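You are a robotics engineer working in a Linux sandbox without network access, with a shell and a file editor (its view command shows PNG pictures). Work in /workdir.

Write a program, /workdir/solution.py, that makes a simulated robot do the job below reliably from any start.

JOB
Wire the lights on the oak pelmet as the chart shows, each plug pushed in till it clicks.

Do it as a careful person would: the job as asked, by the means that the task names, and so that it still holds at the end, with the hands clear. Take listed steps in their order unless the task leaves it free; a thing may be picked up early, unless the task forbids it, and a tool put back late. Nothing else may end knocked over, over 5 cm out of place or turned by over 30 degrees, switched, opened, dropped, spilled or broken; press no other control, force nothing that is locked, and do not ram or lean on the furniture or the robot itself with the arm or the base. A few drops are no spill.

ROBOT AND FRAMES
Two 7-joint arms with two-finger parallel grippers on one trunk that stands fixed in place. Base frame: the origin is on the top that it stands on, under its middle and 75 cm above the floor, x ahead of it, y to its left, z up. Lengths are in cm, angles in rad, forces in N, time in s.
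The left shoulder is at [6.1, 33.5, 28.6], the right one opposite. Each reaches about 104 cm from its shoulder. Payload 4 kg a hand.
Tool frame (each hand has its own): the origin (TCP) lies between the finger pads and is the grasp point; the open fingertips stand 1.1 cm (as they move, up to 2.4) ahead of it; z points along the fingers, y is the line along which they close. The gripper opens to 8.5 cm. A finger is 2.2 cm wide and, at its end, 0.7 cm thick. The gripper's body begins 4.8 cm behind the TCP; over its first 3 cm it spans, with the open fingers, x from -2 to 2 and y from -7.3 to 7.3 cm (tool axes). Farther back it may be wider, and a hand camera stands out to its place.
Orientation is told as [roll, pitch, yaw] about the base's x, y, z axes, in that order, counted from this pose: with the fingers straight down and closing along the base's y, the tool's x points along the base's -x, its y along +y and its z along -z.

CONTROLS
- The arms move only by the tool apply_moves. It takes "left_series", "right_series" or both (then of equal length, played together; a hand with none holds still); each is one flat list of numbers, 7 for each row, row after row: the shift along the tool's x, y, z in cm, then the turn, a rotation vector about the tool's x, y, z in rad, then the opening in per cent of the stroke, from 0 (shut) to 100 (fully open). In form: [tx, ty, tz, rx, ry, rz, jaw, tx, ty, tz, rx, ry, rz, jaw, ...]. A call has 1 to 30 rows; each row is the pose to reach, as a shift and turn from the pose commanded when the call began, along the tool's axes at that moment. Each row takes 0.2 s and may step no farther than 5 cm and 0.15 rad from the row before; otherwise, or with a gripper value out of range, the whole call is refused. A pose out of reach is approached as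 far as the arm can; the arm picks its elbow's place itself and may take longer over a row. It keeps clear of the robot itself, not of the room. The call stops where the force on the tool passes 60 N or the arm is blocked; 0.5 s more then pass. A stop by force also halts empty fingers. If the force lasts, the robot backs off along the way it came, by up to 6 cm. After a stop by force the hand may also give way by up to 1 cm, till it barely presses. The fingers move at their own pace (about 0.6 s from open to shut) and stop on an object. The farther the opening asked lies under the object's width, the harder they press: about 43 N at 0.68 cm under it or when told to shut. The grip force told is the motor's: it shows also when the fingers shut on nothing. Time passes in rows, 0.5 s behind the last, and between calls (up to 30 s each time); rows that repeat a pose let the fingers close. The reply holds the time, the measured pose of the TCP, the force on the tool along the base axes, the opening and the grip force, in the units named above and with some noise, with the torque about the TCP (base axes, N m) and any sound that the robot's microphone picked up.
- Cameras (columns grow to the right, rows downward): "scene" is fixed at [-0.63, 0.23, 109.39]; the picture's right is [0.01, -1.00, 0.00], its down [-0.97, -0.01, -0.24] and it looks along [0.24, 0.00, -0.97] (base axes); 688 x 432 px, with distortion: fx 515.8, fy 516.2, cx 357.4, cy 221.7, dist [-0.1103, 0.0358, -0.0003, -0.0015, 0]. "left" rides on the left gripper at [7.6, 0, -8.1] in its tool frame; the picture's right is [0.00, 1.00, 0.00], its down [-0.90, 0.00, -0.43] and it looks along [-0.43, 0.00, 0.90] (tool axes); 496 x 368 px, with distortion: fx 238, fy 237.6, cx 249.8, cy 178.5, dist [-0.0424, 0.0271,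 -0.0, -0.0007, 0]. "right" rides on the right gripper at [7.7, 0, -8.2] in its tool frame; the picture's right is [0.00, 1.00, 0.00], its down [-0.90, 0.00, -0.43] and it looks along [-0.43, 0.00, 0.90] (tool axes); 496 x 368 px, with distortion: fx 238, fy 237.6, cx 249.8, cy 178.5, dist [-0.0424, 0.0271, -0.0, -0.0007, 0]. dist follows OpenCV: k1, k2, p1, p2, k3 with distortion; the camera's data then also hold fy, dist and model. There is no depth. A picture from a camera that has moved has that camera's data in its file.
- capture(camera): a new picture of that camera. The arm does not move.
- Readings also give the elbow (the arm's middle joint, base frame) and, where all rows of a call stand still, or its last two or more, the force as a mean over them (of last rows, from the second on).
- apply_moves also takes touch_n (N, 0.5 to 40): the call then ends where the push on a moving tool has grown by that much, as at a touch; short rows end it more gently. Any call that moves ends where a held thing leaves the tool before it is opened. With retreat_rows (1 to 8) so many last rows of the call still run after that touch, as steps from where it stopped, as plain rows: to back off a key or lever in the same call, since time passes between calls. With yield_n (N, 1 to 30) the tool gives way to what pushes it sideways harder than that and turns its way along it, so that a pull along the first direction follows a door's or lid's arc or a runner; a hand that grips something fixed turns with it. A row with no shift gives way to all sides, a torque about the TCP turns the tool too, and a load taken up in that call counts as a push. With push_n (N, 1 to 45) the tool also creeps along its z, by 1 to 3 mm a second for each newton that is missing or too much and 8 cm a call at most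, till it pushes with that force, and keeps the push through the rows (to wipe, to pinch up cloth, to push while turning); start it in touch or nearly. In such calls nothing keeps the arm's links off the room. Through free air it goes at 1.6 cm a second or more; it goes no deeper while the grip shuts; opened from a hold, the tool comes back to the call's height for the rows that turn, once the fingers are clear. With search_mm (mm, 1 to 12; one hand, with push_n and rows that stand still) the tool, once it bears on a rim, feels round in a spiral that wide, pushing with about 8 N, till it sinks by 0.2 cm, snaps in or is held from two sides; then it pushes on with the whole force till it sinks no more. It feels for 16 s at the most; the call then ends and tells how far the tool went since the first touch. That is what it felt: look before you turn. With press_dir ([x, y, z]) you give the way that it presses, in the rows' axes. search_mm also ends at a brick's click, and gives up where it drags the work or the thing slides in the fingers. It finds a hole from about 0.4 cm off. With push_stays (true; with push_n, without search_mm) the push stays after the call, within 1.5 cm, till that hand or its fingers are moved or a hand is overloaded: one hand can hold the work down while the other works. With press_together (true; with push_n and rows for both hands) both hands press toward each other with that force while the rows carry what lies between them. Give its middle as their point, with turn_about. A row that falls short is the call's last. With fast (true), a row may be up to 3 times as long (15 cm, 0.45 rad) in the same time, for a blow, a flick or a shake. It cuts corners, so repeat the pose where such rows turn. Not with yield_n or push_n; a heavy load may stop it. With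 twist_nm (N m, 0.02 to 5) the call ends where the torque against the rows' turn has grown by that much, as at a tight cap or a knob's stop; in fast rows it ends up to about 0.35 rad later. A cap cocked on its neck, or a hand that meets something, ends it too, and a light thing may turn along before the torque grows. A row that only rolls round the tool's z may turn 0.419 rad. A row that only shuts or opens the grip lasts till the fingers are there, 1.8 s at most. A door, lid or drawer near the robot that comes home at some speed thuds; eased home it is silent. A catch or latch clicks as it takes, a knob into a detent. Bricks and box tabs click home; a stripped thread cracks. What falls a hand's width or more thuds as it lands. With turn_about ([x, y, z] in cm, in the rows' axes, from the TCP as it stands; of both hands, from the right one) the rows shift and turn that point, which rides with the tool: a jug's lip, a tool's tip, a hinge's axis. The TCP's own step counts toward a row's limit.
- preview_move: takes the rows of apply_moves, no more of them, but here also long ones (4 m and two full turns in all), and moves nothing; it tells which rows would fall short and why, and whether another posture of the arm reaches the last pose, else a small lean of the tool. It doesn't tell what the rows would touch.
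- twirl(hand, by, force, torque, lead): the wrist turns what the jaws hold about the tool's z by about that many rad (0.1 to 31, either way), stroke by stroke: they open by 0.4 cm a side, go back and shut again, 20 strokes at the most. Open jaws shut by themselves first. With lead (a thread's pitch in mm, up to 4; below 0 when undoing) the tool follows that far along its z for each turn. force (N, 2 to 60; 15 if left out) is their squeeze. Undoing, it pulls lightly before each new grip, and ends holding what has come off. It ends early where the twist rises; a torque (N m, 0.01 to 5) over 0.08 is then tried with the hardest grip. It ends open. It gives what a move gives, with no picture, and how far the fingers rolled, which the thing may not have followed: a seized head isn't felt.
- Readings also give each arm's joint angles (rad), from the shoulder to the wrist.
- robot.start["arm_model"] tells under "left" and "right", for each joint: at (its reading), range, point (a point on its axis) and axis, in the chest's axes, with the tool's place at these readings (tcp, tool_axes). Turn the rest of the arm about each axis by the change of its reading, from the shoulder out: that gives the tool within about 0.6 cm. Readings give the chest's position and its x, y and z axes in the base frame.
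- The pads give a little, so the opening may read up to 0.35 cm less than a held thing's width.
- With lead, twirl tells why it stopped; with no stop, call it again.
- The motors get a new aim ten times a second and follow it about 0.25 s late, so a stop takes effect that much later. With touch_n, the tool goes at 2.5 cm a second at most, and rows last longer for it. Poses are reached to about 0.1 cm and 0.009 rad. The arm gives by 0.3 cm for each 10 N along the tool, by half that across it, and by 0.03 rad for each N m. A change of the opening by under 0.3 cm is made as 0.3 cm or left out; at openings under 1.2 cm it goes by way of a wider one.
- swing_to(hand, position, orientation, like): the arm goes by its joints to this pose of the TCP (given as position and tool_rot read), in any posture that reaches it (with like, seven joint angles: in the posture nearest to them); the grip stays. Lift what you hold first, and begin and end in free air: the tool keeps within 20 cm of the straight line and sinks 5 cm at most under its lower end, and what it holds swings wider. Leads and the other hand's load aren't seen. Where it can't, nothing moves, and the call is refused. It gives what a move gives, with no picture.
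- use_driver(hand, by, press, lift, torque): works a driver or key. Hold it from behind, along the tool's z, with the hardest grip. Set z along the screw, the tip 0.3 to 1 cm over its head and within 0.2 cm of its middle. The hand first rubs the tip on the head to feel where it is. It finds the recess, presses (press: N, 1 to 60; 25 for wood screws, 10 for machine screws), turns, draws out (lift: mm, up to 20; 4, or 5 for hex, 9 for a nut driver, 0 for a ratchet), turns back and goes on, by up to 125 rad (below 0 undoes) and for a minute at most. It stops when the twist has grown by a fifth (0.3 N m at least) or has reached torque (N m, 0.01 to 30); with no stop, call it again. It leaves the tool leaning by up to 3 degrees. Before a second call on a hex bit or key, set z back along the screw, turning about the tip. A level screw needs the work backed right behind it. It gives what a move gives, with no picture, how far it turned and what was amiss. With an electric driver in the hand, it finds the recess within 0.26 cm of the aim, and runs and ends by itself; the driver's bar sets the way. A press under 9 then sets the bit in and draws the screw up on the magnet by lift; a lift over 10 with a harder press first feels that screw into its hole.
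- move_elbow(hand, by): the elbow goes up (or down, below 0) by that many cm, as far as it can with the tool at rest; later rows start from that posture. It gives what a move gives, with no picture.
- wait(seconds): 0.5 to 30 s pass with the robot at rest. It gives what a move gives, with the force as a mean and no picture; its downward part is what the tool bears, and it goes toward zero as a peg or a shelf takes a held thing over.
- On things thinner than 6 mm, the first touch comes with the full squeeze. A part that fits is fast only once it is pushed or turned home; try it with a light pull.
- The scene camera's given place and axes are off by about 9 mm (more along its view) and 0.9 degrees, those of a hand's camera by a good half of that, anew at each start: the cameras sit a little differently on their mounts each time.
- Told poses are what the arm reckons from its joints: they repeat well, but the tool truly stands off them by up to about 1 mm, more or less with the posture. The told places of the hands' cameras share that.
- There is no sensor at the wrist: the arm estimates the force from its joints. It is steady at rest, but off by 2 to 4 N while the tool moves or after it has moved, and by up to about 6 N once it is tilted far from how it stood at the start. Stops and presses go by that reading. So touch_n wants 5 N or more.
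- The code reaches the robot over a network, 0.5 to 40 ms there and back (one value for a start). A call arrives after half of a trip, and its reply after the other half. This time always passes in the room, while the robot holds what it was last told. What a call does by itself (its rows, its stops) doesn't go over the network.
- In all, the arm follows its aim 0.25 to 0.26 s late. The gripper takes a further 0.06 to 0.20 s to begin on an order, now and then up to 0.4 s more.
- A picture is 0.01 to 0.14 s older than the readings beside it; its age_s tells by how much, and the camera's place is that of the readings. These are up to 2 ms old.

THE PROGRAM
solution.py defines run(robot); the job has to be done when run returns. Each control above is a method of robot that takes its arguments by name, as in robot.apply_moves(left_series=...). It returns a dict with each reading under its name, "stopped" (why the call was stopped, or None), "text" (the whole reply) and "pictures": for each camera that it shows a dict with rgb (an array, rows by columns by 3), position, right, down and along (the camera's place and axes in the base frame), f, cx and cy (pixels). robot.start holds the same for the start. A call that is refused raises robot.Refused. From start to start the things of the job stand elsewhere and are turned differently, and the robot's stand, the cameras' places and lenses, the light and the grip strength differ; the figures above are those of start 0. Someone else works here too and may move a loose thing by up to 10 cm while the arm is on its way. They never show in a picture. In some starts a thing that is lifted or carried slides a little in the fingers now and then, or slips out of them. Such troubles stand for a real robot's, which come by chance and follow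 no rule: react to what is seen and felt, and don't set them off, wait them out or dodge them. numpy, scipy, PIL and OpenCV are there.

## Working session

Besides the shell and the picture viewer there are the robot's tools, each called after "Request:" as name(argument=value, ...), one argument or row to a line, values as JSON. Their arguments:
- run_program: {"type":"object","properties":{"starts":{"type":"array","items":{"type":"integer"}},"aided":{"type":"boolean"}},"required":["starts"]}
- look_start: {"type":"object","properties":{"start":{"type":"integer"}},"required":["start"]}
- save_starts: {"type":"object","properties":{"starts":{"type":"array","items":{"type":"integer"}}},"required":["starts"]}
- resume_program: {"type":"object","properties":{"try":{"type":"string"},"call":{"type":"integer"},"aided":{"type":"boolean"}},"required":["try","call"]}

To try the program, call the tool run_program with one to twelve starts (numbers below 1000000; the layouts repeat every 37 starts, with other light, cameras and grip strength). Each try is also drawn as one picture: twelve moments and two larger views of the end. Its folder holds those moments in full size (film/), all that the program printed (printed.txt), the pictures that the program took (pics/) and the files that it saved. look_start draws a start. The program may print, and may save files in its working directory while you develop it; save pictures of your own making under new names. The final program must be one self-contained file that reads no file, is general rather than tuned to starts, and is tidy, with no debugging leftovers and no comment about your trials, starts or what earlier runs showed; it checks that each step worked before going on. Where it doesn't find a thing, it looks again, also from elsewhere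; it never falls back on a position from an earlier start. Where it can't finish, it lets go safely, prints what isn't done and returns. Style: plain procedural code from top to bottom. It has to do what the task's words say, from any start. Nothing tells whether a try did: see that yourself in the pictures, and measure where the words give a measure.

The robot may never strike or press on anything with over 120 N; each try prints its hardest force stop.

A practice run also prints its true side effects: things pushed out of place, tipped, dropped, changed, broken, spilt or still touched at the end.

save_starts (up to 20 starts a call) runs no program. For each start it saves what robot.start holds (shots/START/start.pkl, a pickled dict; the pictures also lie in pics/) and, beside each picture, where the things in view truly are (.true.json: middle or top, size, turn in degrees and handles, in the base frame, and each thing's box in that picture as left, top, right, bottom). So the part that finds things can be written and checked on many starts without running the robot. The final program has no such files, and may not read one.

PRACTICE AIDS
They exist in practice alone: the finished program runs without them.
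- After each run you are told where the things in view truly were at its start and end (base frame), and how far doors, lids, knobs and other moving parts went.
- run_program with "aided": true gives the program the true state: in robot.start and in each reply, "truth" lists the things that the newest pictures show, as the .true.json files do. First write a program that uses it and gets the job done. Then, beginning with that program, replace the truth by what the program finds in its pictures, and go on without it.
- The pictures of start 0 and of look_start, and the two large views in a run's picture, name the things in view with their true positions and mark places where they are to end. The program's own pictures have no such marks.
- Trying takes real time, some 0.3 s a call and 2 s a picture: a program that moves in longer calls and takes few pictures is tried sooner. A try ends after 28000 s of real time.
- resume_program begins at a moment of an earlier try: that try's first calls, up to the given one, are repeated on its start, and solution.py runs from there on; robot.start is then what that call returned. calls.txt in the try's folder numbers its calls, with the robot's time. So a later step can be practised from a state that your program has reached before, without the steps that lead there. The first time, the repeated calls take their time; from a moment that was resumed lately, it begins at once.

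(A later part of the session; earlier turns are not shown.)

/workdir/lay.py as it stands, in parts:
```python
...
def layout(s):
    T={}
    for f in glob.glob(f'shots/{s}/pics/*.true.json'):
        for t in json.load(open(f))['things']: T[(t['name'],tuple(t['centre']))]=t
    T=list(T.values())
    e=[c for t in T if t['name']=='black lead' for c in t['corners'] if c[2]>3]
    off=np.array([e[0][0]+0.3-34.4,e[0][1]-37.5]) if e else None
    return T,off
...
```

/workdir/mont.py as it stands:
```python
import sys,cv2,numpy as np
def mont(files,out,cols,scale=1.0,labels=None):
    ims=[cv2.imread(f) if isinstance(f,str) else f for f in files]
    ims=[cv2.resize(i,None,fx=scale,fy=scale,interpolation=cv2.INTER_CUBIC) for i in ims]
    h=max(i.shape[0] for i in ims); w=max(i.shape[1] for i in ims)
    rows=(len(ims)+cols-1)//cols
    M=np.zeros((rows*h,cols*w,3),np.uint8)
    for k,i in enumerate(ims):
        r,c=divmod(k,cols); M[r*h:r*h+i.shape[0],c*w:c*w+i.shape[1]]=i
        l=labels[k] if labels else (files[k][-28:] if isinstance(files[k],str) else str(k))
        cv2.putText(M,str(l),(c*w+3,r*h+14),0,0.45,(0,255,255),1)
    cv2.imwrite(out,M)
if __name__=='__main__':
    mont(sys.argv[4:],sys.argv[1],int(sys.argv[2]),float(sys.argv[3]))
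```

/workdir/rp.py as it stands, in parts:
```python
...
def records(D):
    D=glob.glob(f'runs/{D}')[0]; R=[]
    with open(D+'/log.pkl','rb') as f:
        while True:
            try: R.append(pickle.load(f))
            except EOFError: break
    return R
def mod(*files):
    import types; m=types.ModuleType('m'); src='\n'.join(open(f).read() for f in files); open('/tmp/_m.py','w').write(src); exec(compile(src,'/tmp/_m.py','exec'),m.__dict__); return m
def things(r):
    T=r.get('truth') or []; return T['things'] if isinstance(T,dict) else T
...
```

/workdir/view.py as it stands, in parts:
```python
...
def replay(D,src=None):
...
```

View /workdir/v/b.png

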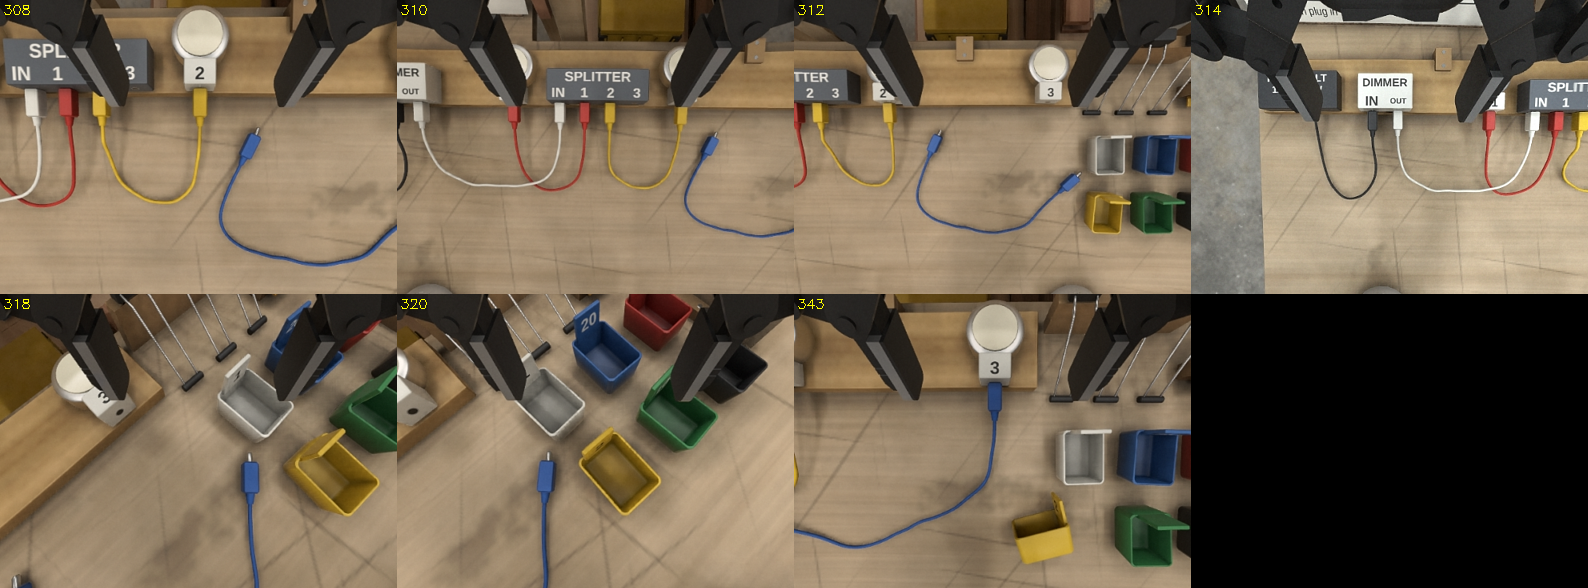

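```bash
cd /workdir; cat rp.py; python3 - <<'E'
from rp import *
import glob,os
seen={}
for D in sorted(os.listdir('runs')):
    if D<'010' or D>='015': continue
    R=records(D); off=None; cups=[]
    for i,(n,kw,o) in enumerate(R):
        for t in things(o):
            if t['name'] not in seen and 'size' in t: seen[t['name']]=(D,t)
            if t['name']=='coin cup': cups.append((i,tuple(t['centre']),t['yaw'],t['tilt']))
    u={}
    for i,c,y,t in cups: u.setdefault((c,y,t),i)
    ys=max([k[0][1] for k in u],default=0)
    print(D,[(k[0][:2],k[1],i) for k,i in u.items() if k[0][1]>ys-4])
for k,v in seen.items(): print(v[0],{a:b for a,b in v[1].items() if a!='box'})
E
```

```text
import pickle,glob,importlib.util,sys,numpy as np,cv2,os
def records(D):
    D=glob.glob(f'runs/{D}')[0]; R=[]
    with open(D+'/log.pkl','rb') as f:
        while True:
            try: R.append(pickle.load(f))
            except EOFError: break
    return R
def mod(*files):
    import types; m=types.ModuleType('m'); src='\n'.join(open(f).read() for f in files); open('/tmp/_m.py','w').write(src); exec(compile(src,'/tmp/_m.py','exec'),m.__dict__); return m
def things(r):
    T=r.get('truth') or []; return T['things'] if isinstance(T,dict) else T
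def views(m,D):
    """all pictures of a run as views (mounts zero), with truth"""
    R=records(D); last=R[0][2]; V=[]; mounts={'left':np.zeros(6),'right':np.zeros(6)}
    for i,(n,kw,out) in enumerate(R[1:],1):
        if n=='capture':
            class Rb:
                def capture(s,camera): return out
            h=kw['camera']; job={'robot':Rb(),'reply':last,h:{'mount':mounts[h]}}
            v=m.look(job,h); v['truth']=things(out); v['call']=i; v['gap']=last[h+'_finger_gap']; v['force']=last[h+'_finger_force']; V.append(v)
        elif 'left_position' in out: last=out
    return V,mounts
def calibrated(m,D):
    V,mounts=views(m,D); f=f'/tmp/cal_{D}.pkl'
    if os.path.exists(f):
        p,ms=pickle.load(open(f,'rb'))
        for h in ms: mounts[h][:]=ms[h]
        return V,p
    job={h:{'mount':mounts[h]} for h in mounts}; job['pelmet'],sc=m.match_pelmet(V[:2]); k=2
    for h in ('left','right'):
        vs=[]
        while V[k]['hand']==h and len(vs)<8: vs.append(V[k]); k+=1
        print(D,h,round(sc,2),len(vs),m.fit_mount(job,h,vs))
    pickle.dump((job['pelmet'],mounts),open(f,'wb')); return V,job['pelmet']
010_start0 [((27.1, -41.5), -88.0, 5), ((18.5, -41.5), -93.0, 299)]
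010_start10 [((32.1, -51.5), -88.0, 5), ((23.5, -51.5), -93.0, 256)]
010_start19 [((32.1, -51.5), -88.0, 5), ((23.5, -51.5), -93.0, 411)]
010_start2 [((32.1, -36.5), -88.0, 3), ((23.5, -36.5), -93.0, 374)]
010_start5 [((27.1, -41.5), -88.0, 3), ((18.5, -41.5), -93.0, 9)]
010_start7 [((27.1, -41.5), -88.0, 5), ((18.5, -41.5), -93.0, 261)]
011_start10 [((32.1, -51.5), -88.0, 7), ((23.5, -51.5), -93.0, 169)]
011_start19 [((32.1, -51.5), -88.0, 2), ((23.5, -51.5), -93.0, 233)]
011_start21 [((27.1, -36.5), -88.0, 5), ((18.5, -36.5), -93.0, 321)]
011_start23 [((32.1, -46.5), -88.0, 2), ((23.5, -46.5), -93.0, 174)]
011_start3 [((32.1, -46.5), -88.0, 2), ((23.5, -46.5), -93.0, 173)]
011_start30 [((27.1, -46.5), -88.0, 7), ((18.5, -46.5), -93.0, 192)]
012_start11 [((27.1, -41.5), -88.0, 7), ((18.5, -41.5), -93.0, 199)]
012_start19 [((32.1, -51.5), -88.0, 2), ((23.5, -51.5), -93.0, 183)]
012_start22 [((32.1, -31.5), -88.0, 5), ((23.5, -31.5), -93.0, 226)]
012_start23 [((32.1, -46.5), -88.0, 2), ((23.5, -46.5), -93.0, 119)]
012_start35 [((32.1, -51.5), -88.0, 2), ((23.5, -51.5), -93.0, 151)]
012_start6 [((32.1, -31.5), -88.0, 5), ((23.5, -31.5), -93.0, 115)]
013_start11 [((27.1, -41.5), -88.0, 7), ((18.5, -41.5), -93.0, 219)]
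013_start13 [((27.1, -41.5), -88.0, 7), ((18.5, -41.5), -93.0, 147)]
013_start14 [((27.1, -41.5), -88.0, 7), ((18.5, -41.5), -93.0, 147)]
013_start19 [((32.1, -51.5), -88.0, 2), ((23.5, -51.5), -93.0, 217)]
013_start4 [((32.1, -36.5), -88.0, 2), ((23.5, -36.5), -93.0, 326)]
013_start5 [((27.1, -41.5), -88.0, 2), ((18.5, -41.5), -93.0, 11)]
013_start7 [((27.1, -41.5), -88.0, 7), ((18.5, -41.5), -93.0, 191)]
013_start9 [((32.1, -31.5), -88.0, 5), ((23.5, -31.5), -93.0, 213)]
014_start11 [((27.1, -41.5), -88.0, 7), ((18.5, -41.5), -93.0, 200)]
014_start16 [((32.1, -46.5), -88.0, 3), ((23.5, -46.5), -93.0, 200)]
014_start17 [((32.1, -36.5), -88.0, 5), ((23.5, -36.5), -93.0, 262)]
014_start18 [((27.1, -41.5), -88.0, 7), ((18.5, -41.5), -93.0, 171)]
014_start22 [((32.1, -31.5), -88.0, 5), ((23.5, -31.5), -93.0, 136)]
014_start23 [((32.1, -46.5), -88.0, 7), ((23.5, -46.5), -93.0, 201)]
014_start24 [((27.1, -41.5), -88.0, 7), ((18.5, -41.5), -93.0, 169)]
014_start27 [((32.1, -36.5), -88.0, 5), ((23.5, -36.5), -93.0, 176)]
014_start28 [((32.1, -51.5), -88.0, 2), ((23.5, -51.5), -93.0, 221)]
014_start4 [((32.1, -36.5), -88.0, 5), ((23.5, -36.5), -93.0, 300)]
010_start0 {'name': 'black plug', 'centre': [25.3, 31.5, 0.7], 'size': [1.4, 1.3, 4.6], 'yaw': -87.0, 'tilt': 90, 'foot_top_z': [0.0, 1.3]}
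010_start0 {'name': 'red plug', 'centre': [19.2, 26.5, 0.7], 'size': [1.4, 1.3, 4.6], 'yaw': -93.0, 'tilt': 90, 'foot_top_z': [0.0, 1.3]}
010_start0 {'name': 'white plug', 'centre': [21.6, 3.3, 0.7], 'size': [1.4, 1.3, 4.6], 'yaw': -103.0, 'tilt': 90, 'foot_top_z': [0.0, 1.3]}
010_start0 {'name': 'blue plug', 'centre': [30.4, -0.5, 0.7], 'size': [1.4, 1.3, 4.6], 'yaw': -90.0, 'tilt': 90, 'foot_top_z': [0.0, 1.3]}
010_start0 {'name': 'yellow plug', 'centre': [26.0, -27.5, 0.7], 'size': [1.4, 1.3, 4.6], 'yaw': -93.0, 'tilt': 90, 'foot_top_z': [0.0, 1.3]}
010_start0 {'name': 'wiring chart', 'centre': [54.0, 29.2, 12.1], 'size': [36.0, 17.1, 24.3], 'yaw': -89.0, 'tilt': 0, 'foot_top_z': [0.0, 24.3]}
010_start0 {'name': 'sealant gun', 'centre': [67.5, -9.0, 12.6], 'size': [39.0, 15.1, 5.2], 'yaw': -180.0, 'tilt': 0, 'foot_top_z': [10.0, 15.2], 'handles': [[80.8, -6.5, 12.0]]}
010_start0 {'name': 'note clip', 'centre': [37.6, -40.0, 3.4], 'size': [2.6, 9.2, 6.8], 'yaw': -90.0, 'tilt': 0, 'foot_top_z': [0.0, 6.8]}
010_start0 {'name': 'coin cup', 'centre': [27.1, -41.5, 2.7], 'size': [4.2, 5.6, 5.4], 'yaw': -88.0, 'tilt': 0, 'foot_top_z': [0.0, 5.4]}
010_start0 {'name': 'brass edge pull', 'centre': [35.9, -55.7, 2.3], 'size': [5.0, 3.6, 1.8], 'yaw': -90.0, 'tilt': 0, 'foot_top_z': [1.4, 3.3]}
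011_start30 {'name': 'upstand sample', 'centre': [68.0, -35.0, 12.5], 'size': [22.0, 8.0, 5.0], 'yaw': 180.0, 'tilt': 0, 'foot_top_z': [10.0, 15.0]}
012_start6 {'name': 'cash drawer case', 'centre': [33.9, -66.5, 3.0], 'size': [29.4, 22.3, 6.0], 'yaw': -90.0, 'tilt': 0, 'foot_top_z': [0.0, 6.0]}
014_start28 {'name': 'wire brush', 'centre': [61.0, -64.0, 12.0], 'size': [26.6, 3.0, 4.0], 'yaw': -90.0, 'tilt': 0, 'foot_top_z': [10.0, 14.0], 'handles': [[61.0, -56.4, 13.3]]}
```

```bash
cd /workdir; cat plan.py; python3 - <<'E'
from lay import *
for s in range(37):
    T,off=layout(s)
    if off is None: print(s,'?'); continue
    P=off+[34.4,1.0]
    r=[(t['name'][0],*np.round(np.array(t['centre'][:2])-P,1).tolist(),round(t['yaw']+90)) for t in T if t['name'] in('yellow plug','blue plug') and t['centre'][1]-P[1]<-20]
    print(s,sorted(r,key=lambda a:a[2]))
E
```

```text
# run the present planner on logged survey pictures
from view import *
def state(m,D,k):
    o=replay(D); views,pl=o['states'][k]; it=iter(views)
    job={'pelmet':o['pelmet'],'plugged':set(pl),'misses':[],'setbacks':dict.fromkeys(m.CHART,0),'active':'left','lead':None}
    m.call_in=m.go_to_lookout=lambda *a,**k:None; m.look=lambda *a:next(it)
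    return (job,*m.survey(job,-2))
if __name__=='__main__':
    m=mod('final.py')
    for D in sys.argv[1:]:
        D,_,ks=D.partition(':')
        for k in ([int(x) for x in ks.split(',')] if ks else range(len(replay(D)['states']))):
            job,top,loose=state(m,D,k); t=time.time(); s=m.choose_step(job,top,loose); P=job['pelmet']
            print(D[9:],k,' '.join(f"{p['colour'][:3]}{p['hindrance']:.0f}" for p in loose if p['hindrance']>3),'=>',s and (s['plug']['colour'],np.round(s['plug']['centre']-P).tolist(),s['plug'].get('overhang'),s['socket'],s['grip']['hand'][0],round(s['grip']['pitch'],2),len(s['route']),float(s['route'][0][3]),round(s.get('cost',0),1),np.round(s['route'][min(1,len(s['route'])-1)][0]-P).tolist()),f'{time.time()-t:.1f}s')
0 [('y', -8.8, -36.5, -3), ('y', -8.4, -28.5, -3)]
1 [('y', -9.2, -36.7, 5), ('y', -9.9, -28.7, 5), ('b', -7.6, -21.7, 10)]
2 [('y', -5.4, -37.1, -8), ('b', -13.3, -32.3, -27), ('y', -4.3, -29.2, -8)]
3 [('y', -4.6, -36.5, 14), ('y', -6.6, -28.8, 14), ('b', -4.4, -24.9, 0)]
4 [('y', -4.0, -31.6, 2), ('y', -4.3, -23.6, 2), ('b', -14.6, -22.0, -24)]
5 [('y', -7.4, -37.3, 15), ('y', -9.5, -29.6, 15)]
6 [('y', -5.8, -34.5, -8), ('b', -13.4, -33.4, -6), ('y', -4.7, -26.6, -7)]
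7 [('y', -6.6, -28.7, 19), ('b', -15.8, -25.3, -23), ('y', -9.2, -21.1, 19)]
8 [('y', -6.0, -37.2, 4), ('y', -6.6, -29.3, 4)]
9 [('y', -11.2, -36.0, -2), ('y', -10.9, -28.0, -2), ('b', -10.4, -24.5, -12)]
10 [('b', -7.2, -32.1, -5), ('y', -5.8, -26.9, 18)]
11 [('y', -6.2, -29.3, 4), ('b', -15.2, -24.9, -39), ('y', -6.7, -21.3, 4)]
12 [('y', -6.2, -34.9, 23), ('y', -9.3, -27.6, 23), ('b', -10.9, -20.6, -21)]
13 [('y', -11.6, -36.0, -15), ('b', -5.2, -32.4, 4), ('y', -9.2, -28.5, -14)]
14 [('y', -11.3, -35.3, -12), ('y', -9.6, -27.5, -12), ('b', -10.1, -22.5, -12)]
15 [('y', -7.6, -33.6, -22), ('y', -4.7, -26.2, -22), ('b', -13.0, -25.6, 1)]
16 [('y', -8.1, -36.0, 14), ('y', -10.0, -28.2, 14), ('b', -8.9, -21.9, 34)]
17 [('y', -11.4, -35.3, -5), ('y', -10.7, -27.3, -5), ('b', -4.4, -23.8, 7)]
18 [('y', -8.8, -36.2, -12), ('y', -7.1, -28.4, -12), ('b', -5.0, -23.5, 4)]
19 [('y', -10.7, -35.8, 7), ('y', -11.7, -27.8, 7), ('b', -11.2, -23.4, -12)]
20 [('y', -11.2, -36.3, -9), ('y', -10.0, -28.4, -9), ('b', -9.8, -23.2, -5)]
21 [('b', -13.9, -31.4, -3), ('y', -5.4, -28.1, 21), ('y', -8.3, -20.6, 21)]
22 [('y', -6.4, -33.8, -12), ('y', -4.8, -25.9, -12), ('b', -10.8, -22.5, 0)]
23 [('y', -8.8, -29.5, -21), ('y', -5.9, -22.1, -21), ('b', -18.0, -21.8, -44)]
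24 [('y', -9.1, -36.4, 5), ('y', -9.8, -28.4, 5), ('b', -13.1, -24.5, -7)]
25 [('y', -5.8, -36.5, 27), ('y', -9.4, -29.3, 27), ('b', -8.8, -22.0, 4)]
26 [('y', -5.8, -36.7, -10), ('y', -4.4, -28.9, -10), ('b', -8.0, -22.3, -8)]
27 [('y', -7.1, -31.4, -13), ('b', -21.4, -28.2, -29), ('y', -5.4, -23.6, -13)]
28 [('b', -10.8, -30.9, 0), ('y', -11.7, -27.1, 16)]
29 [('y', -8.8, -35.5, -3), ('b', -11.6, -31.5, 6), ('y', -8.3, -27.5, -4)]
30 [('y', -5.1, -35.8, 4), ('b', -8.2, -32.2, -13), ('y', -5.6, -27.8, 4)]
31 [('b', -12.4, -33.4, 1), ('y', -5.4, -27.7, 15)]
32 [('y', -4.1, -34.2, 1), ('b', -14.5, -33.2, -8), ('y', -4.3, -26.2, 1)]
33 [('b', -11.7, -31.6, -16), ('y', -4.5, -30.7, -3), ('y', -4.2, -22.7, -3)]
34 [('y', -8.8, -37.0, 23), ('b', -8.6, -24.4, -3)]
35 [('y', -6.3, -36.6, -3), ('y', -5.9, -28.6, -3), ('b', -8.3, -24.7, -6)]
36 [('y', -5.2, -34.7, -2), ('y', -4.9, -26.7, -2), ('b', -10.1, -22.9, -17)]
```

```bash
cd /workdir; python3 view.py s 015_start80 5 12; python3 - <<'E'
from view import *
for D in ('015_start80','015_start83','015_start77'): print(replay(D)['ev'])
E
```

```text
[(74, 'DIN l'), (107, 'S1 r'), (138, 'L1 l'), (168, 'DOUT l'), (199, 'SIN r'), (234, 'L2 r^'), (251, 'caught'), (255, 'blue aside l!'), (277, 'blue aside r'), (310, 'S2 l'), (322, '(r0.5 t0.0)'), (345, 'L3 l^'), (378, 'S3 l'), (403, 'Done: all nine plugs are seen to be home.')]
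[(73, 'DIN l'), (94, 'white aside l'), (126, 'S1 r'), (158, 'L1 l'), (170, 'unseen'), (170, 'white aside l!'), (207, 'DOUT l^'), (238, 'SIN r'), (268, 'S3 l'), (302, 'S2 l^'), (333, 'L2 r'), (364, 'L3 r'), (386, 'Done: all nine plugs are seen to be home.')]
[(73, 'DIN l'), (103, 'L1 l'), (134, 'S1 l'), (163, 'SIN l'), (194, 'DOUT l'), (225, 'S3 l'), (240, 'high'), (240, 'L2 r^!'), (275, 'S2 r^'), (305, 'L2 l'), (336, 'L3 r'), (358, 'Done: all nine plugs are seen to be home.')]
```

View /workdir/v/a.png

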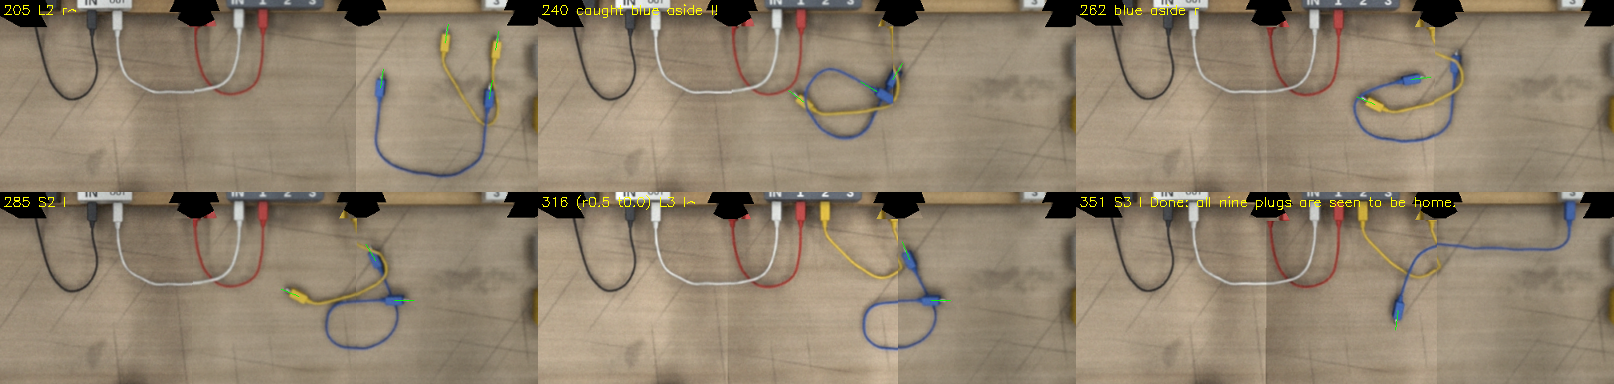

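```bash
cd /workdir; python3 view.py c 015_start80 246 256; python3 view.py c 015_start77 233 241; python3 - <<'E'
from view import *
ims=[];lab=[]
for D,a,b in (('015_start80',241,250),('015_start77',226,240),('015_start83',158,178)):
    R=records(D)
    for i in range(a,b):
        if R[i][0]=='capture':
            ims.append(R[i][2]['pictures'][R[i][1]['camera']]['rgb'][::-1,::-1,::-1].copy()); lab.append(f'{D[9:]} {i}')
mont(ims,'v/b.png',4,0.8,lab)
E
```

```text
246 cap left []
247 l [28.43, -1.15, 6.99] [-0.0, 0.0, -0.51] F [-1, -1, 0] 2.35
248 l [28.35, -1.14, 2.84] [-0.0, 0.0, -0.5] F [0, -2, 2] 2.35
249 l [28.37, -1.13, 2.86] [-0.0, 0.0, -0.5] F [1, -2, 1] 1.43 stopped in row 1 (left hand): the held thing left the tool; the commanded pose is now the measured one
250 l [28.41, -1.12, 5.32] [-0.0, 0.0, -0.5] F [0, 0, -1] 1.39
251 l [29.55, -4.11, 5.14] [0.02, 0.0, -0.5] F [3, 2, 1] 1.43 stopped in row 2 (left hand): the force on the tool changed by as much as was asked; the commanded pose now li
252 l [29.89, -4.91, 5.04] [0.01, 0.0, -0.49] F [6, 10, 1] 1.43
253 l [30.01, -4.94, 3.03] [0.01, -0.0, -0.49] F [7, 9, 5] 1.43
254 l [30.17, -4.73, 3.04] [0.02, -0.0, -0.48] F [-3, -2, 0] 2.31
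255 l [29.35, -5.56, 7.99] [-0.0, 0.0, -0.5] F [-1, -1, 2] 2.31
233 r [40.85, -38.99, 13.59] [0.0, 0.08, 0.26] F [1, 0, 2] 8.5
234 r [39.69, -34.55, 9.1] [0.0, 0.08, 0.26] F [0, -1, 1] 8.5
235 cap right []
236 r [41.95, -43.34, 9.07] [0.0, 0.08, 0.26] F [1, 0, 1] 8.5
237 cap right []
238 r [34.27, -40.7, 6.66] [-0.0, 0.08, 0.24] F [3, 1, 2] 2.42
239 r [34.44, -40.78, 3.13] [-0.0, 0.07, 0.25] F [2, 1, 2] 2.42 stopped in row 9 (right hand): the force on the tool changed by as much as was asked; the commanded pose now l
240 r [34.44, -40.68, 7.13] [0.0, 0.07, 0.25] F [2, 0, 1] 2.42
```

View /workdir/v/b.png

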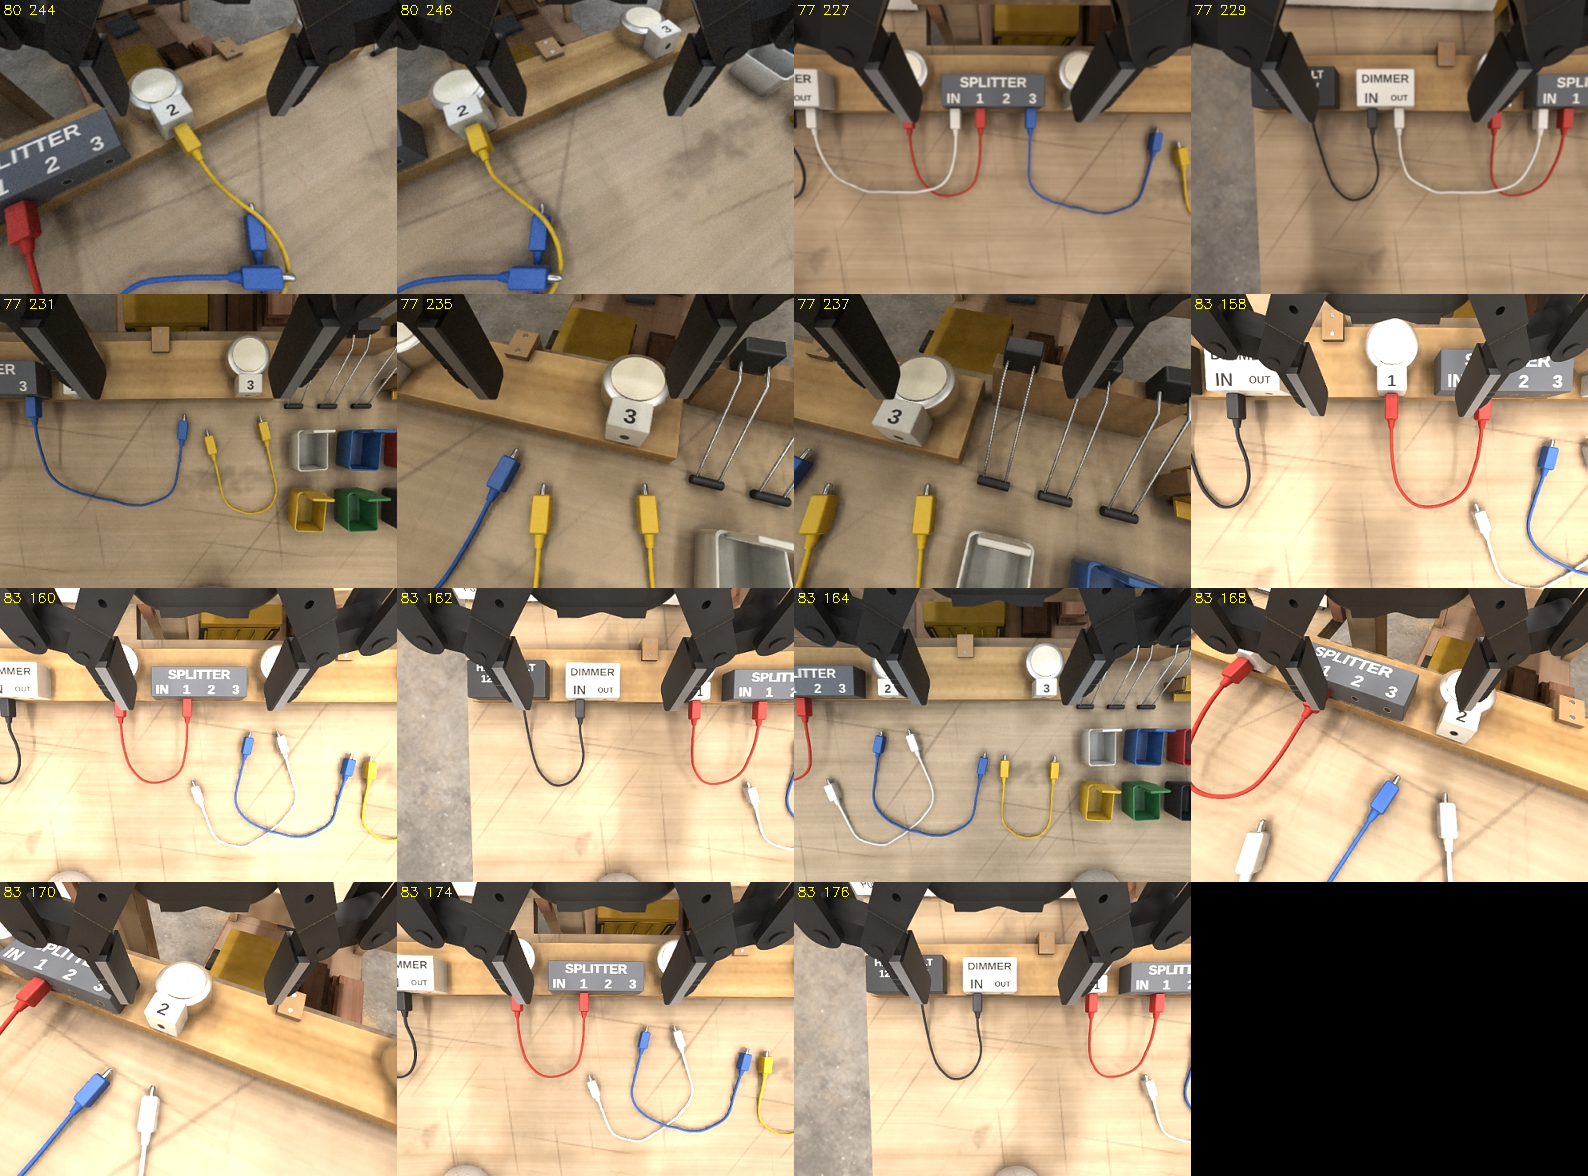

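```bash
cd /workdir; cat tone.py | head -30; python3 - <<'E'
from view import *
import os
# wood level per run and hand (lookout views)
for D in sorted(os.listdir('runs')):
    if D<'013': continue
    R=records(D); L={'left':[], 'right':[]}
    for n,kw,o in R[60:200]:
        if n=='capture':
            im=o['pictures'][kw['camera']]['rgb']; L[kw['camera']].append(np.median(im[20:130,150:350].reshape(-1,3),axis=0))
    print(D[1:3],D[9:],[np.median(v,axis=0).astype(int).tolist() for v in L.values() if v],end=' | ')
o=replay('015_start83'); m=mod('final.py')
print()
for k in (168,170):
    im=o['views'][k]['rgb'][::-1,::-1]
    x,y=((321,290) if k==168 else (186,290))
    print(k,im[y,x-30:x+31:4].tolist())
E
```

```text
from view import *
m=mod('final.py'); rows=[]
for D in sys.argv[1:]:
    o=replay(D); P=o['pelmet']; 
    for i,v in o['views'].items():
        if i<45: continue
        for t in v['truth']:
            if not t['name'].endswith('plug') or t['tilt']<80: continue
            c=np.array(t['centre']); top=c+[0,0,.6]
            eye=m.camera_pose(v)[0]
            if (eye[2]-top[2])/np.linalg.norm(eye-top)<0.75 or m.behind_gripper(v,top,1.5): continue
            g=m.level_grid(c[:2]-[12 if c[2]>2 else 8,7],(12 if c[2]>2 else 16,14),top[2],6)
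            col,seen=m.sample(v,g); seen&=~m.behind_gripper(v,g)&(g[...,0]<P[0])
            u,w=m.along_across(g[...,:2],c[:2],np.radians(t['yaw']+90)); k=(abs(u)<.8)&(abs(w)<.3)&seen
            if k.sum()<15 or seen.sum()<2000: continue
            T=m.tones(col); med=np.median(T[seen],axis=0)
            rows.append((D,t['name'].split()[0],c[2]>2,*(np.median(T[k],axis=0)-med),*med))
pickle.dump(rows,open('/tmp/tones.pkl','wb'))
for c in m.CHART:
    a=np.array([r[3:] for r in rows if r[1]==c]); print(c,len(a),*[f'{n} {np.percentile(a[:,k],[1,10,50,90,99]).round(2).tolist()}' for k,n in enumerate('LRB')])
a=np.array([r[6:] for r in rows]); print('wood',*[f'{n} {np.percentile(a[:,k],[1,10,50,90,99]).round(2).tolist()}' for k,n in enumerate('LRB')])
im=np.full((500,900,3),128,np.uint8); COL={'black':(0,0,0),'white':(255,255,255),'red':(0,0,220),'yellow':(0,220,240),'blue':(220,80,0)}
for r in rows:
    cv2.circle(im,(int(225+200*r[4]),int(300-200*r[5])),1,COL[r[1]],-1); cv2.circle(im,(int(675+150*r[3]),int(300-200*r[5])),1,COL[r[1]],-1)
for x in (225,675): cv2.line(im,(x,0),(x,500),(90,90,90))
cv2.line(im,(0,300),(900,300),(90,90,90)); cv2.imwrite('v/a.png',im)
13 11 [[154, 137, 117], [184, 161, 136]] | 13 13 [[189, 170, 145], [169, 151, 129]] | 13 14 [[166, 144, 121], [178, 159, 136]] | 13 19 [[174, 163, 143], [159, 144, 128]] | 13 4 [[177, 160, 138], [160, 141, 119]] | 13 5 [[136, 124, 107], [190, 172, 146]] | 13 7 [[156, 138, 116], [160, 140, 118]] | 13 9 [[163, 144, 123], [170, 153, 135]] | 14 11 [[155, 137, 116], [185, 163, 138]] | 14 16 [[170, 152, 131], [164, 150, 132]] | 14 17 [[157, 146, 127], [180, 162, 141]] | 14 18 [[175, 162, 141], [171, 154, 132]] | 14 22 [[152, 133, 109], [169, 144, 117]] | 14 23 [[195, 163, 132], [165, 142, 116]] | 14 24 [[172, 150, 122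], [152, 136, 115]] | 14 27 [[161, 141, 112], [177, 162, 141]] | 14 28 [[191, 170, 142], [175, 151, 125]] | 14 4 [[180, 163, 140], [158, 139, 118]] | 15 74 [[202, 180, 156], [181, 167, 147]] | 15 75 [[170, 154, 130], [173, 160, 139]] | 15 76 [[166, 149, 125], [160, 139, 111]] | 15 77 [[182, 154, 122], [168, 145, 114]] | 15 79 [[150, 139, 118], [146, 133, 113]] | 15 80 [[160, 144, 122], [148, 134, 115]] | 15 81 [[179, 157, 129], [175, 148, 121]] | 15 82 [[115, 97, 81], [159, 148, 129]] | 15 83 [[254, 227, 186], [191, 171, 144]] | 15 84 [[162, 146, 124], [174, 155, 131]] | 15 86 [[170, 153, 128], [174, 161, 142]] | 15 87 [[172, 151, 126], [167, 149, 126]] | 
168 [[255, 223, 180], [246, 209, 168], [212, 178, 142], [161, 133, 106], [154, 134, 112], [199, 186, 169], [255, 255, 255], [253, 254, 254], [255, 255, 255], [255, 254, 255], [255, 255, 245], [233, 199, 161], [255, 220, 179], [255, 226, 184], [255, 227, 184], [254, 221, 179]]
170 [[253, 251, 205], [254, 249, 202], [255, 244, 200], [255, 229, 186], [237, 203, 166], [255, 254, 252], [255, 255, 255], [255, 254, 255], [255, 255, 255], [255, 255, 253], [231, 208, 181], [201, 170, 136], [242, 206, 164], [254, 228, 184], [255, 242, 196], [255, 246, 200]]
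```

Request:
save_starts(
  starts=[1000,1001,1002,1003,1004,1005,1006,1007,1008,1009,1010,1011,1012,1013,1014,1015,1016,1017,1018,1019],
)

```text
shots/1000: start.pkl, pics/000_scene.true.json, pics/000_right.true.json, pics/000_left.true.json
shots/1001: start.pkl, pics/000_scene.true.json, pics/000_right.true.json, pics/000_left.true.json
shots/1002: start.pkl, pics/000_scene.true.json, pics/000_right.true.json, pics/000_left.true.json
shots/1003: start.pkl, pics/000_scene.true.json, pics/000_right.true.json, pics/000_left.true.json
shots/1004: start.pkl, pics/000_scene.true.json, pics/000_right.true.json, pics/000_left.true.json
shots/1005: start.pkl, pics/000_scene.true.json, pics/000_right.true.json, pics/000_left.true.json
shots/1006: start.pkl, pics/000_scene.true.json, pics/000_right.true.json, pics/000_left.true.json
shots/1007: start.pkl, pics/000_scene.true.json, pics/000_right.true.json, pics/000_left.true.json
shots/1008: start.pkl, pics/000_scene.true.json, pics/000_right.true.json, pics/000_left.true.json
shots/1009: start.pkl, pics/000_scene.true.json, pics/000_right.true.json, pics/000_left.true.json
shots/1010: start.pkl, pics/000_scene.true.json, pics/000_right.true.json, pics/000_left.true.json
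shots/1011: start.pkl, pics/000_scene.true.json, pics/000_right.true.json, pics/000_left.true.json
shots/1012: start.pkl, pics/000_scene.true.json, pics/000_right.true.json, pics/000_left.true.json
shots/1013: start.pkl, pics/000_scene.true.json, pics/000_right.true.json, pics/000_left.true.json
shots/1014: start.pkl, pics/000_scene.true.json, pics/000_right.true.json, pics/000_left.true.json
shots/1015: start.pkl, pics/000_scene.true.json, pics/000_right.true.json, pics/000_left.true.json
shots/1016: start.pkl, pics/000_scene.true.json, pics/000_right.true.json, pics/000_left.true.json
shots/1017: start.pkl, pics/000_scene.true.json, pics/000_right.true.json, pics/000_left.true.json
shots/1018: start.pkl, pics/000_scene.true.json, pics/000_right.true.json, pics/000_left.true.json
shots/1019: start.pkl, pics/000_scene.true.json, pics/000_right.true.json, pics/000_left.true.json
```

```bash
cd /workdir; cat > expo.py <<'E'
import glob,cv2,numpy as np,os,pickle
rows=[]
for s in sorted(os.listdir('shots'),key=int):
    for h in ('left','right'):
        im=cv2.imread(f'shots/{s}/pics/000_{h}.png')[...,::-1]
        p=im[10:120,150:350].reshape(-1,3); g=cv2.cvtColor(im,cv2.COLOR_RGB2GRAY).astype(np.float32)
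        r=g-cv2.medianBlur(g,3)
        rows.append((int(s),h[0],np.median(p,axis=0).astype(int).tolist(),round(float(np.median(abs(r[10:120,150:350]))+np.mean(abs(r[10:120,150:350]))),1),round(float(np.percentile(abs(cv2.Laplacian(cv2.GaussianBlur(g,(0,0),0.8),cv2.CV_32F)),99.5)/np.median(g[10:120,150:350])*170),1)))
rows.sort(key=lambda r:r[2][1]); print(len(rows)); print('dark',rows[:6]); print('bright',rows[-6:])
rows.sort(key=lambda r:r[2][0]/r[2][2]); print('cool',rows[:4]); print('warm',rows[-4:])
rows.sort(key=lambda r:r[3]); print('noisy',rows[-4:])
rows.sort(key=lambda r:r[4]); print('blur',rows[:4], 'median',rows[len(rows)//2])
E
python3 expo.py
```

```text
120
dark [(1009, 'l', [121, 104, 86], 2.4, 83.0), (21, 'l', [122, 106, 81], 1.0, 45.6), (15, 'l', [128, 108, 84], 2.4, 59.7), (36, 'l', [123, 108, 88], 3.2, 88.2), (22, 'l', [127, 109, 88], 2.5, 55.2), (1000, 'l', [127, 110, 87], 3.2, 87.2)]
bright [(2, 'r', [193, 173, 147], 2.7, 43.3), (1019, 'r', [193, 173, 142], 2.6, 51.4), (10, 'r', [194, 176, 150], 1.1, 35.3), (6, 'r', [209, 179, 149], 2.3, 62.1), (31, 'r', [201, 180, 143], 0.9, 50.8), (25, 'r', [220, 194, 161], 2.0, 27.4)]
cool [(1018, 'r', [167, 153, 140], 2.1, 30.3), (20, 'l', [134, 125, 109], 0.7, 33.7), (9, 'r', [191, 172, 153], 2.4, 34.1), (19, 'l', [152, 142, 120], 2.6, 67.2)]
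warm [(30, 'r', [169, 137, 100], 0.6, 26.8), (1010, 'r', [181, 151, 107], 2.1, 35.7), (37, 'r', [157, 127, 91], 2.0, 41.5), (20, 'r', [182, 135, 92], 0.7, 42.2)]
noisy [(18, 'l', [154, 137, 113], 3.9, 115.4), (3, 'l', [174, 147, 112], 4.0, 113.3), (1008, 'l', [143, 126, 105], 4.2, 106.1), (30, 'l', [128, 113, 97], 4.3, 130.5)]
blur [(1015, 'r', [171, 149, 120], 0.5, 24.1), (1012, 'r', [173, 150, 108], 2.1, 26.3), (30, 'r', [169, 137, 100], 0.6, 26.8), (25, 'r', [220, 194, 161], 2.0, 27.4)] median (15, 'r', [147, 124, 93], 1.2, 60.5)
```

```bash
cd /workdir; python3 - <<'E'
from view import *
for D,h in (('015_start83','left'),('015_start82','left'),('015_start74','left'),('015_start83','right')):
    R=records(D); out=[]
    for i,(n,kw,o) in enumerate(R):
        if (n=='capture' and kw['camera']==h) or n=='start':
            im=o['pictures'][h]['rgb']; out.append((i,int(np.median(im[20:130,150:350,1])),int(im.mean())))
    print(D,h,out[:14],out[-3:])
ims=[]
for D in ('015_start83','015_start82'):
    R=records(D)
    for h in ('scene','left','right'): ims.append(cv2.resize(R[0][2]['pictures'][h]['rgb'][...,::-1],(496,368)))
mont(ims,'v/b.png',3,0.8)
E
```

```text
015_start83 left [(0, 191, 165), (4, 236, 171), (28, 233, 171), (30, 228, 174), (32, 234, 169), (34, 217, 169), (36, 246, 175), (38, 251, 177), (40, 232, 171), (42, 226, 173), (45, 228, 177), (47, 217, 168), (53, 221, 163), (55, 200, 155)] [(381, 219, 176), (383, 254, 185), (385, 234, 170)]
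015_start82 left [(0, 87, 85), (4, 105, 89), (28, 94, 81), (30, 101, 84), (32, 97, 83), (34, 96, 84), (36, 96, 77), (38, 95, 75), (40, 102, 81), (42, 98, 82), (45, 99, 80), (47, 90, 76), (71, 106, 90), (75, 95, 76)] [(389, 107, 85), (391, 80, 72), (393, 93, 83)]
015_start74 left [(0, 140, 144), (4, 177, 144), (28, 168, 136), (30, 169, 136), (32, 154, 126), (34, 169, 141), (36, 191, 149), (38, 189, 147), (40, 167, 130), (42, 185, 150), (44, 174, 137), (46, 177, 149), (52, 160, 124), (54, 169, 145)] [(388, 198, 156), (390, 162, 141), (392, 158, 138)]
015_start83 right [(0, 162, 128), (6, 187, 128), (9, 156, 116), (11, 171, 127), (13, 171, 127), (15, 171, 132), (17, 163, 124), (19, 173, 132), (21, 160, 122), (23, 156, 120), (49, 183, 136), (79, 171, 127), (101, 159, 118), (105, 154, 122)] [(364, 160, 132), (366, 155, 128), (368, 163, 126)]
```

View /workdir/v/b.png

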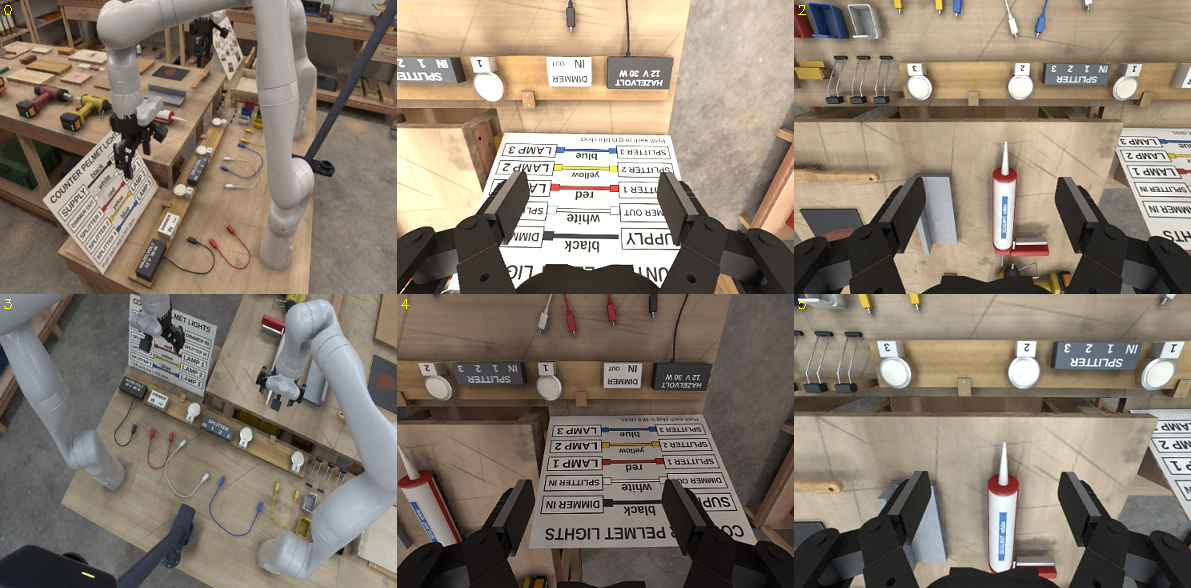

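Request:
save_starts(
  starts=[1020,1021,1022,1023,1024,1025,1026,1027,1028,1029,1030,1031,1032,1033,1034,1035,1036,1037,1038,1039],
)

```text
shots/1020: start.pkl, pics/000_scene.true.json, pics/000_right.true.json, pics/000_left.true.json
shots/1021: start.pkl, pics/000_scene.true.json, pics/000_right.true.json, pics/000_left.true.json
shots/1022: start.pkl, pics/000_scene.true.json, pics/000_right.true.json, pics/000_left.true.json
shots/1023: start.pkl, pics/000_scene.true.json, pics/000_right.true.json, pics/000_left.true.json
shots/1024: start.pkl, pics/000_scene.true.json, pics/000_right.true.json, pics/000_left.true.json
shots/1025: start.pkl, pics/000_scene.true.json, pics/000_right.true.json, pics/000_left.true.json
shots/1026: start.pkl, pics/000_scene.true.json, pics/000_right.true.json, pics/000_left.true.json
shots/1027: start.pkl, pics/000_scene.true.json, pics/000_right.true.json, pics/000_left.true.json
shots/1028: start.pkl, pics/000_scene.true.json, pics/000_right.true.json, pics/000_left.true.json
shots/1029: start.pkl, pics/000_scene.true.json, pics/000_right.true.json, pics/000_left.true.json
shots/1030: start.pkl, pics/000_scene.true.json, pics/000_right.true.json, pics/000_left.true.json
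shots/1031: start.pkl, pics/000_scene.true.json, pics/000_right.true.json, pics/000_left.true.json
shots/1032: start.pkl, pics/000_scene.true.json, pics/000_right.true.json, pics/000_left.true.json
shots/1033: start.pkl, pics/000_scene.true.json, pics/000_right.true.json, pics/000_left.true.json
shots/1034: start.pkl, pics/000_scene.true.json, pics/000_right.true.json, pics/000_left.true.json
shots/1035: start.pkl, pics/000_scene.true.json, pics/000_right.true.json, pics/000_left.true.json
shots/1036: start.pkl, pics/000_scene.true.json, pics/000_right.true.json, pics/000_left.true.json
shots/1037: start.pkl, pics/000_scene.true.json, pics/000_right.true.json, pics/000_left.true.json
shots/1038: start.pkl, pics/000_scene.true.json, pics/000_right.true.json, pics/000_left.true.json
shots/1039: start.pkl, pics/000_scene.true.json, pics/000_right.true.json, pics/000_left.true.json
```

Request:
save_starts(
  starts=[1040,1041,1042,1043,1044,1045,1046,1047,1048,1049,1050,1051,1052,1053,1054,1055,1056,1057,1058,1059],
)

```text
shots/1040: start.pkl, pics/000_scene.true.json, pics/000_right.true.json, pics/000_left.true.json
shots/1041: start.pkl, pics/000_scene.true.json, pics/000_right.true.json, pics/000_left.true.json
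shots/1042: start.pkl, pics/000_scene.true.json, pics/000_right.true.json, pics/000_left.true.json
shots/1043: start.pkl, pics/000_scene.true.json, pics/000_right.true.json, pics/000_left.true.json
shots/1044: start.pkl, pics/000_scene.true.json, pics/000_right.true.json, pics/000_left.true.json
shots/1045: start.pkl, pics/000_scene.true.json, pics/000_right.true.json, pics/000_left.true.json
shots/1046: start.pkl, pics/000_scene.true.json, pics/000_right.true.json, pics/000_left.true.json
shots/1047: start.pkl, pics/000_scene.true.json, pics/000_right.true.json, pics/000_left.true.json
shots/1048: start.pkl, pics/000_scene.true.json, pics/000_right.true.json, pics/000_left.true.json
shots/1049: start.pkl, pics/000_scene.true.json, pics/000_right.true.json, pics/000_left.true.json
shots/1050: start.pkl, pics/000_scene.true.json, pics/000_right.true.json, pics/000_left.true.json
shots/1051: start.pkl, pics/000_scene.true.json, pics/000_right.true.json, pics/000_left.true.json
shots/1052: start.pkl, pics/000_scene.true.json, pics/000_right.true.json, pics/000_left.true.json
shots/1053: start.pkl, pics/000_scene.true.json, pics/000_right.true.json, pics/000_left.true.json
shots/1054: start.pkl, pics/000_scene.true.json, pics/000_right.true.json, pics/000_left.true.json
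shots/1055: start.pkl, pics/000_scene.true.json, pics/000_right.true.json, pics/000_left.true.json
shots/1056: start.pkl, pics/000_scene.true.json, pics/000_right.true.json, pics/000_left.true.json
shots/1057: start.pkl, pics/000_scene.true.json, pics/000_right.true.json, pics/000_left.true.json
shots/1058: start.pkl, pics/000_scene.true.json, pics/000_right.true.json, pics/000_left.true.json
shots/1059: start.pkl, pics/000_scene.true.json, pics/000_right.true.json, pics/000_left.true.json
```

```bash
cd /workdir; cat > expo2.py <<'E'
import glob,cv2,numpy as np,os,pickle
rows=[]
for s in sorted(os.listdir('shots'),key=int):
    for h in ('left','right','scene'):
        im=cv2.imread(f'shots/{s}/pics/000_{h}.png')[...,::-1]
        rows.append((int(s),h[0],int(im.mean())))
for k in 'lrs':
    r=sorted([x for x in rows if x[1]==k],key=lambda r:r[2]); print(k,len(r),'dark',[(a,c) for a,b,c in r[:6]],'med',r[len(r)//2][2],'bright',[(a,c) for a,b,c in r[-6:]])
E
python3 expo2.py; python3 expo.py | tail -4
```

```text
l 100 dark [(20, 100), (39, 101), (15, 102), (1000, 102), (22, 103), (5, 104)] med 120 bright [(1, 135), (1032, 135), (1014, 137), (1022, 137), (1055, 140), (1056, 151)]
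r 100 dark [(1046, 92), (1035, 99), (1026, 100), (1036, 100), (24, 101), (1041, 103)] med 119 bright [(1051, 135), (1040, 137), (32, 138), (31, 140), (25, 143), (1038, 145)]
s 100 dark [(1012, 102), (1037, 103), (30, 105), (39, 105), (1020, 105), (27, 107)] med 121 bright [(1, 137), (1013, 137), (1054, 137), (1059, 138), (1047, 140), (28, 147)]
cool [(1021, 'r', [181, 179, 162], 1.3, 56.7), (1056, 'r', [154, 149, 131], 2.1, 35.6), (1053, 'r', [165, 156, 139], 2.8, 69.2), (1018, 'r', [167, 153, 140], 2.1, 30.3)]
warm [(30, 'r', [169, 137, 100], 0.6, 26.8), (1010, 'r', [181, 151, 107], 2.1, 35.7), (37, 'r', [157, 127, 91], 2.0, 41.5), (20, 'r', [182, 135, 92], 0.7, 42.2)]
noisy [(3, 'l', [174, 147, 112], 4.0, 113.3), (1008, 'l', [143, 126, 105], 4.2, 106.1), (30, 'l', [128, 113, 97], 4.3, 130.5), (1040, 'l', [152, 120, 90], 4.7, 127.0)]
blur [(1034, 'r', [159, 142, 109], 0.6, 23.1), (1015, 'r', [171, 149, 120], 0.5, 24.1), (1012, 'r', [173, 150, 108], 2.1, 26.3), (30, 'r', [169, 137, 100], 0.6, 26.8)] median (15, 'l', [128, 108, 84], 2.4, 59.7)
```

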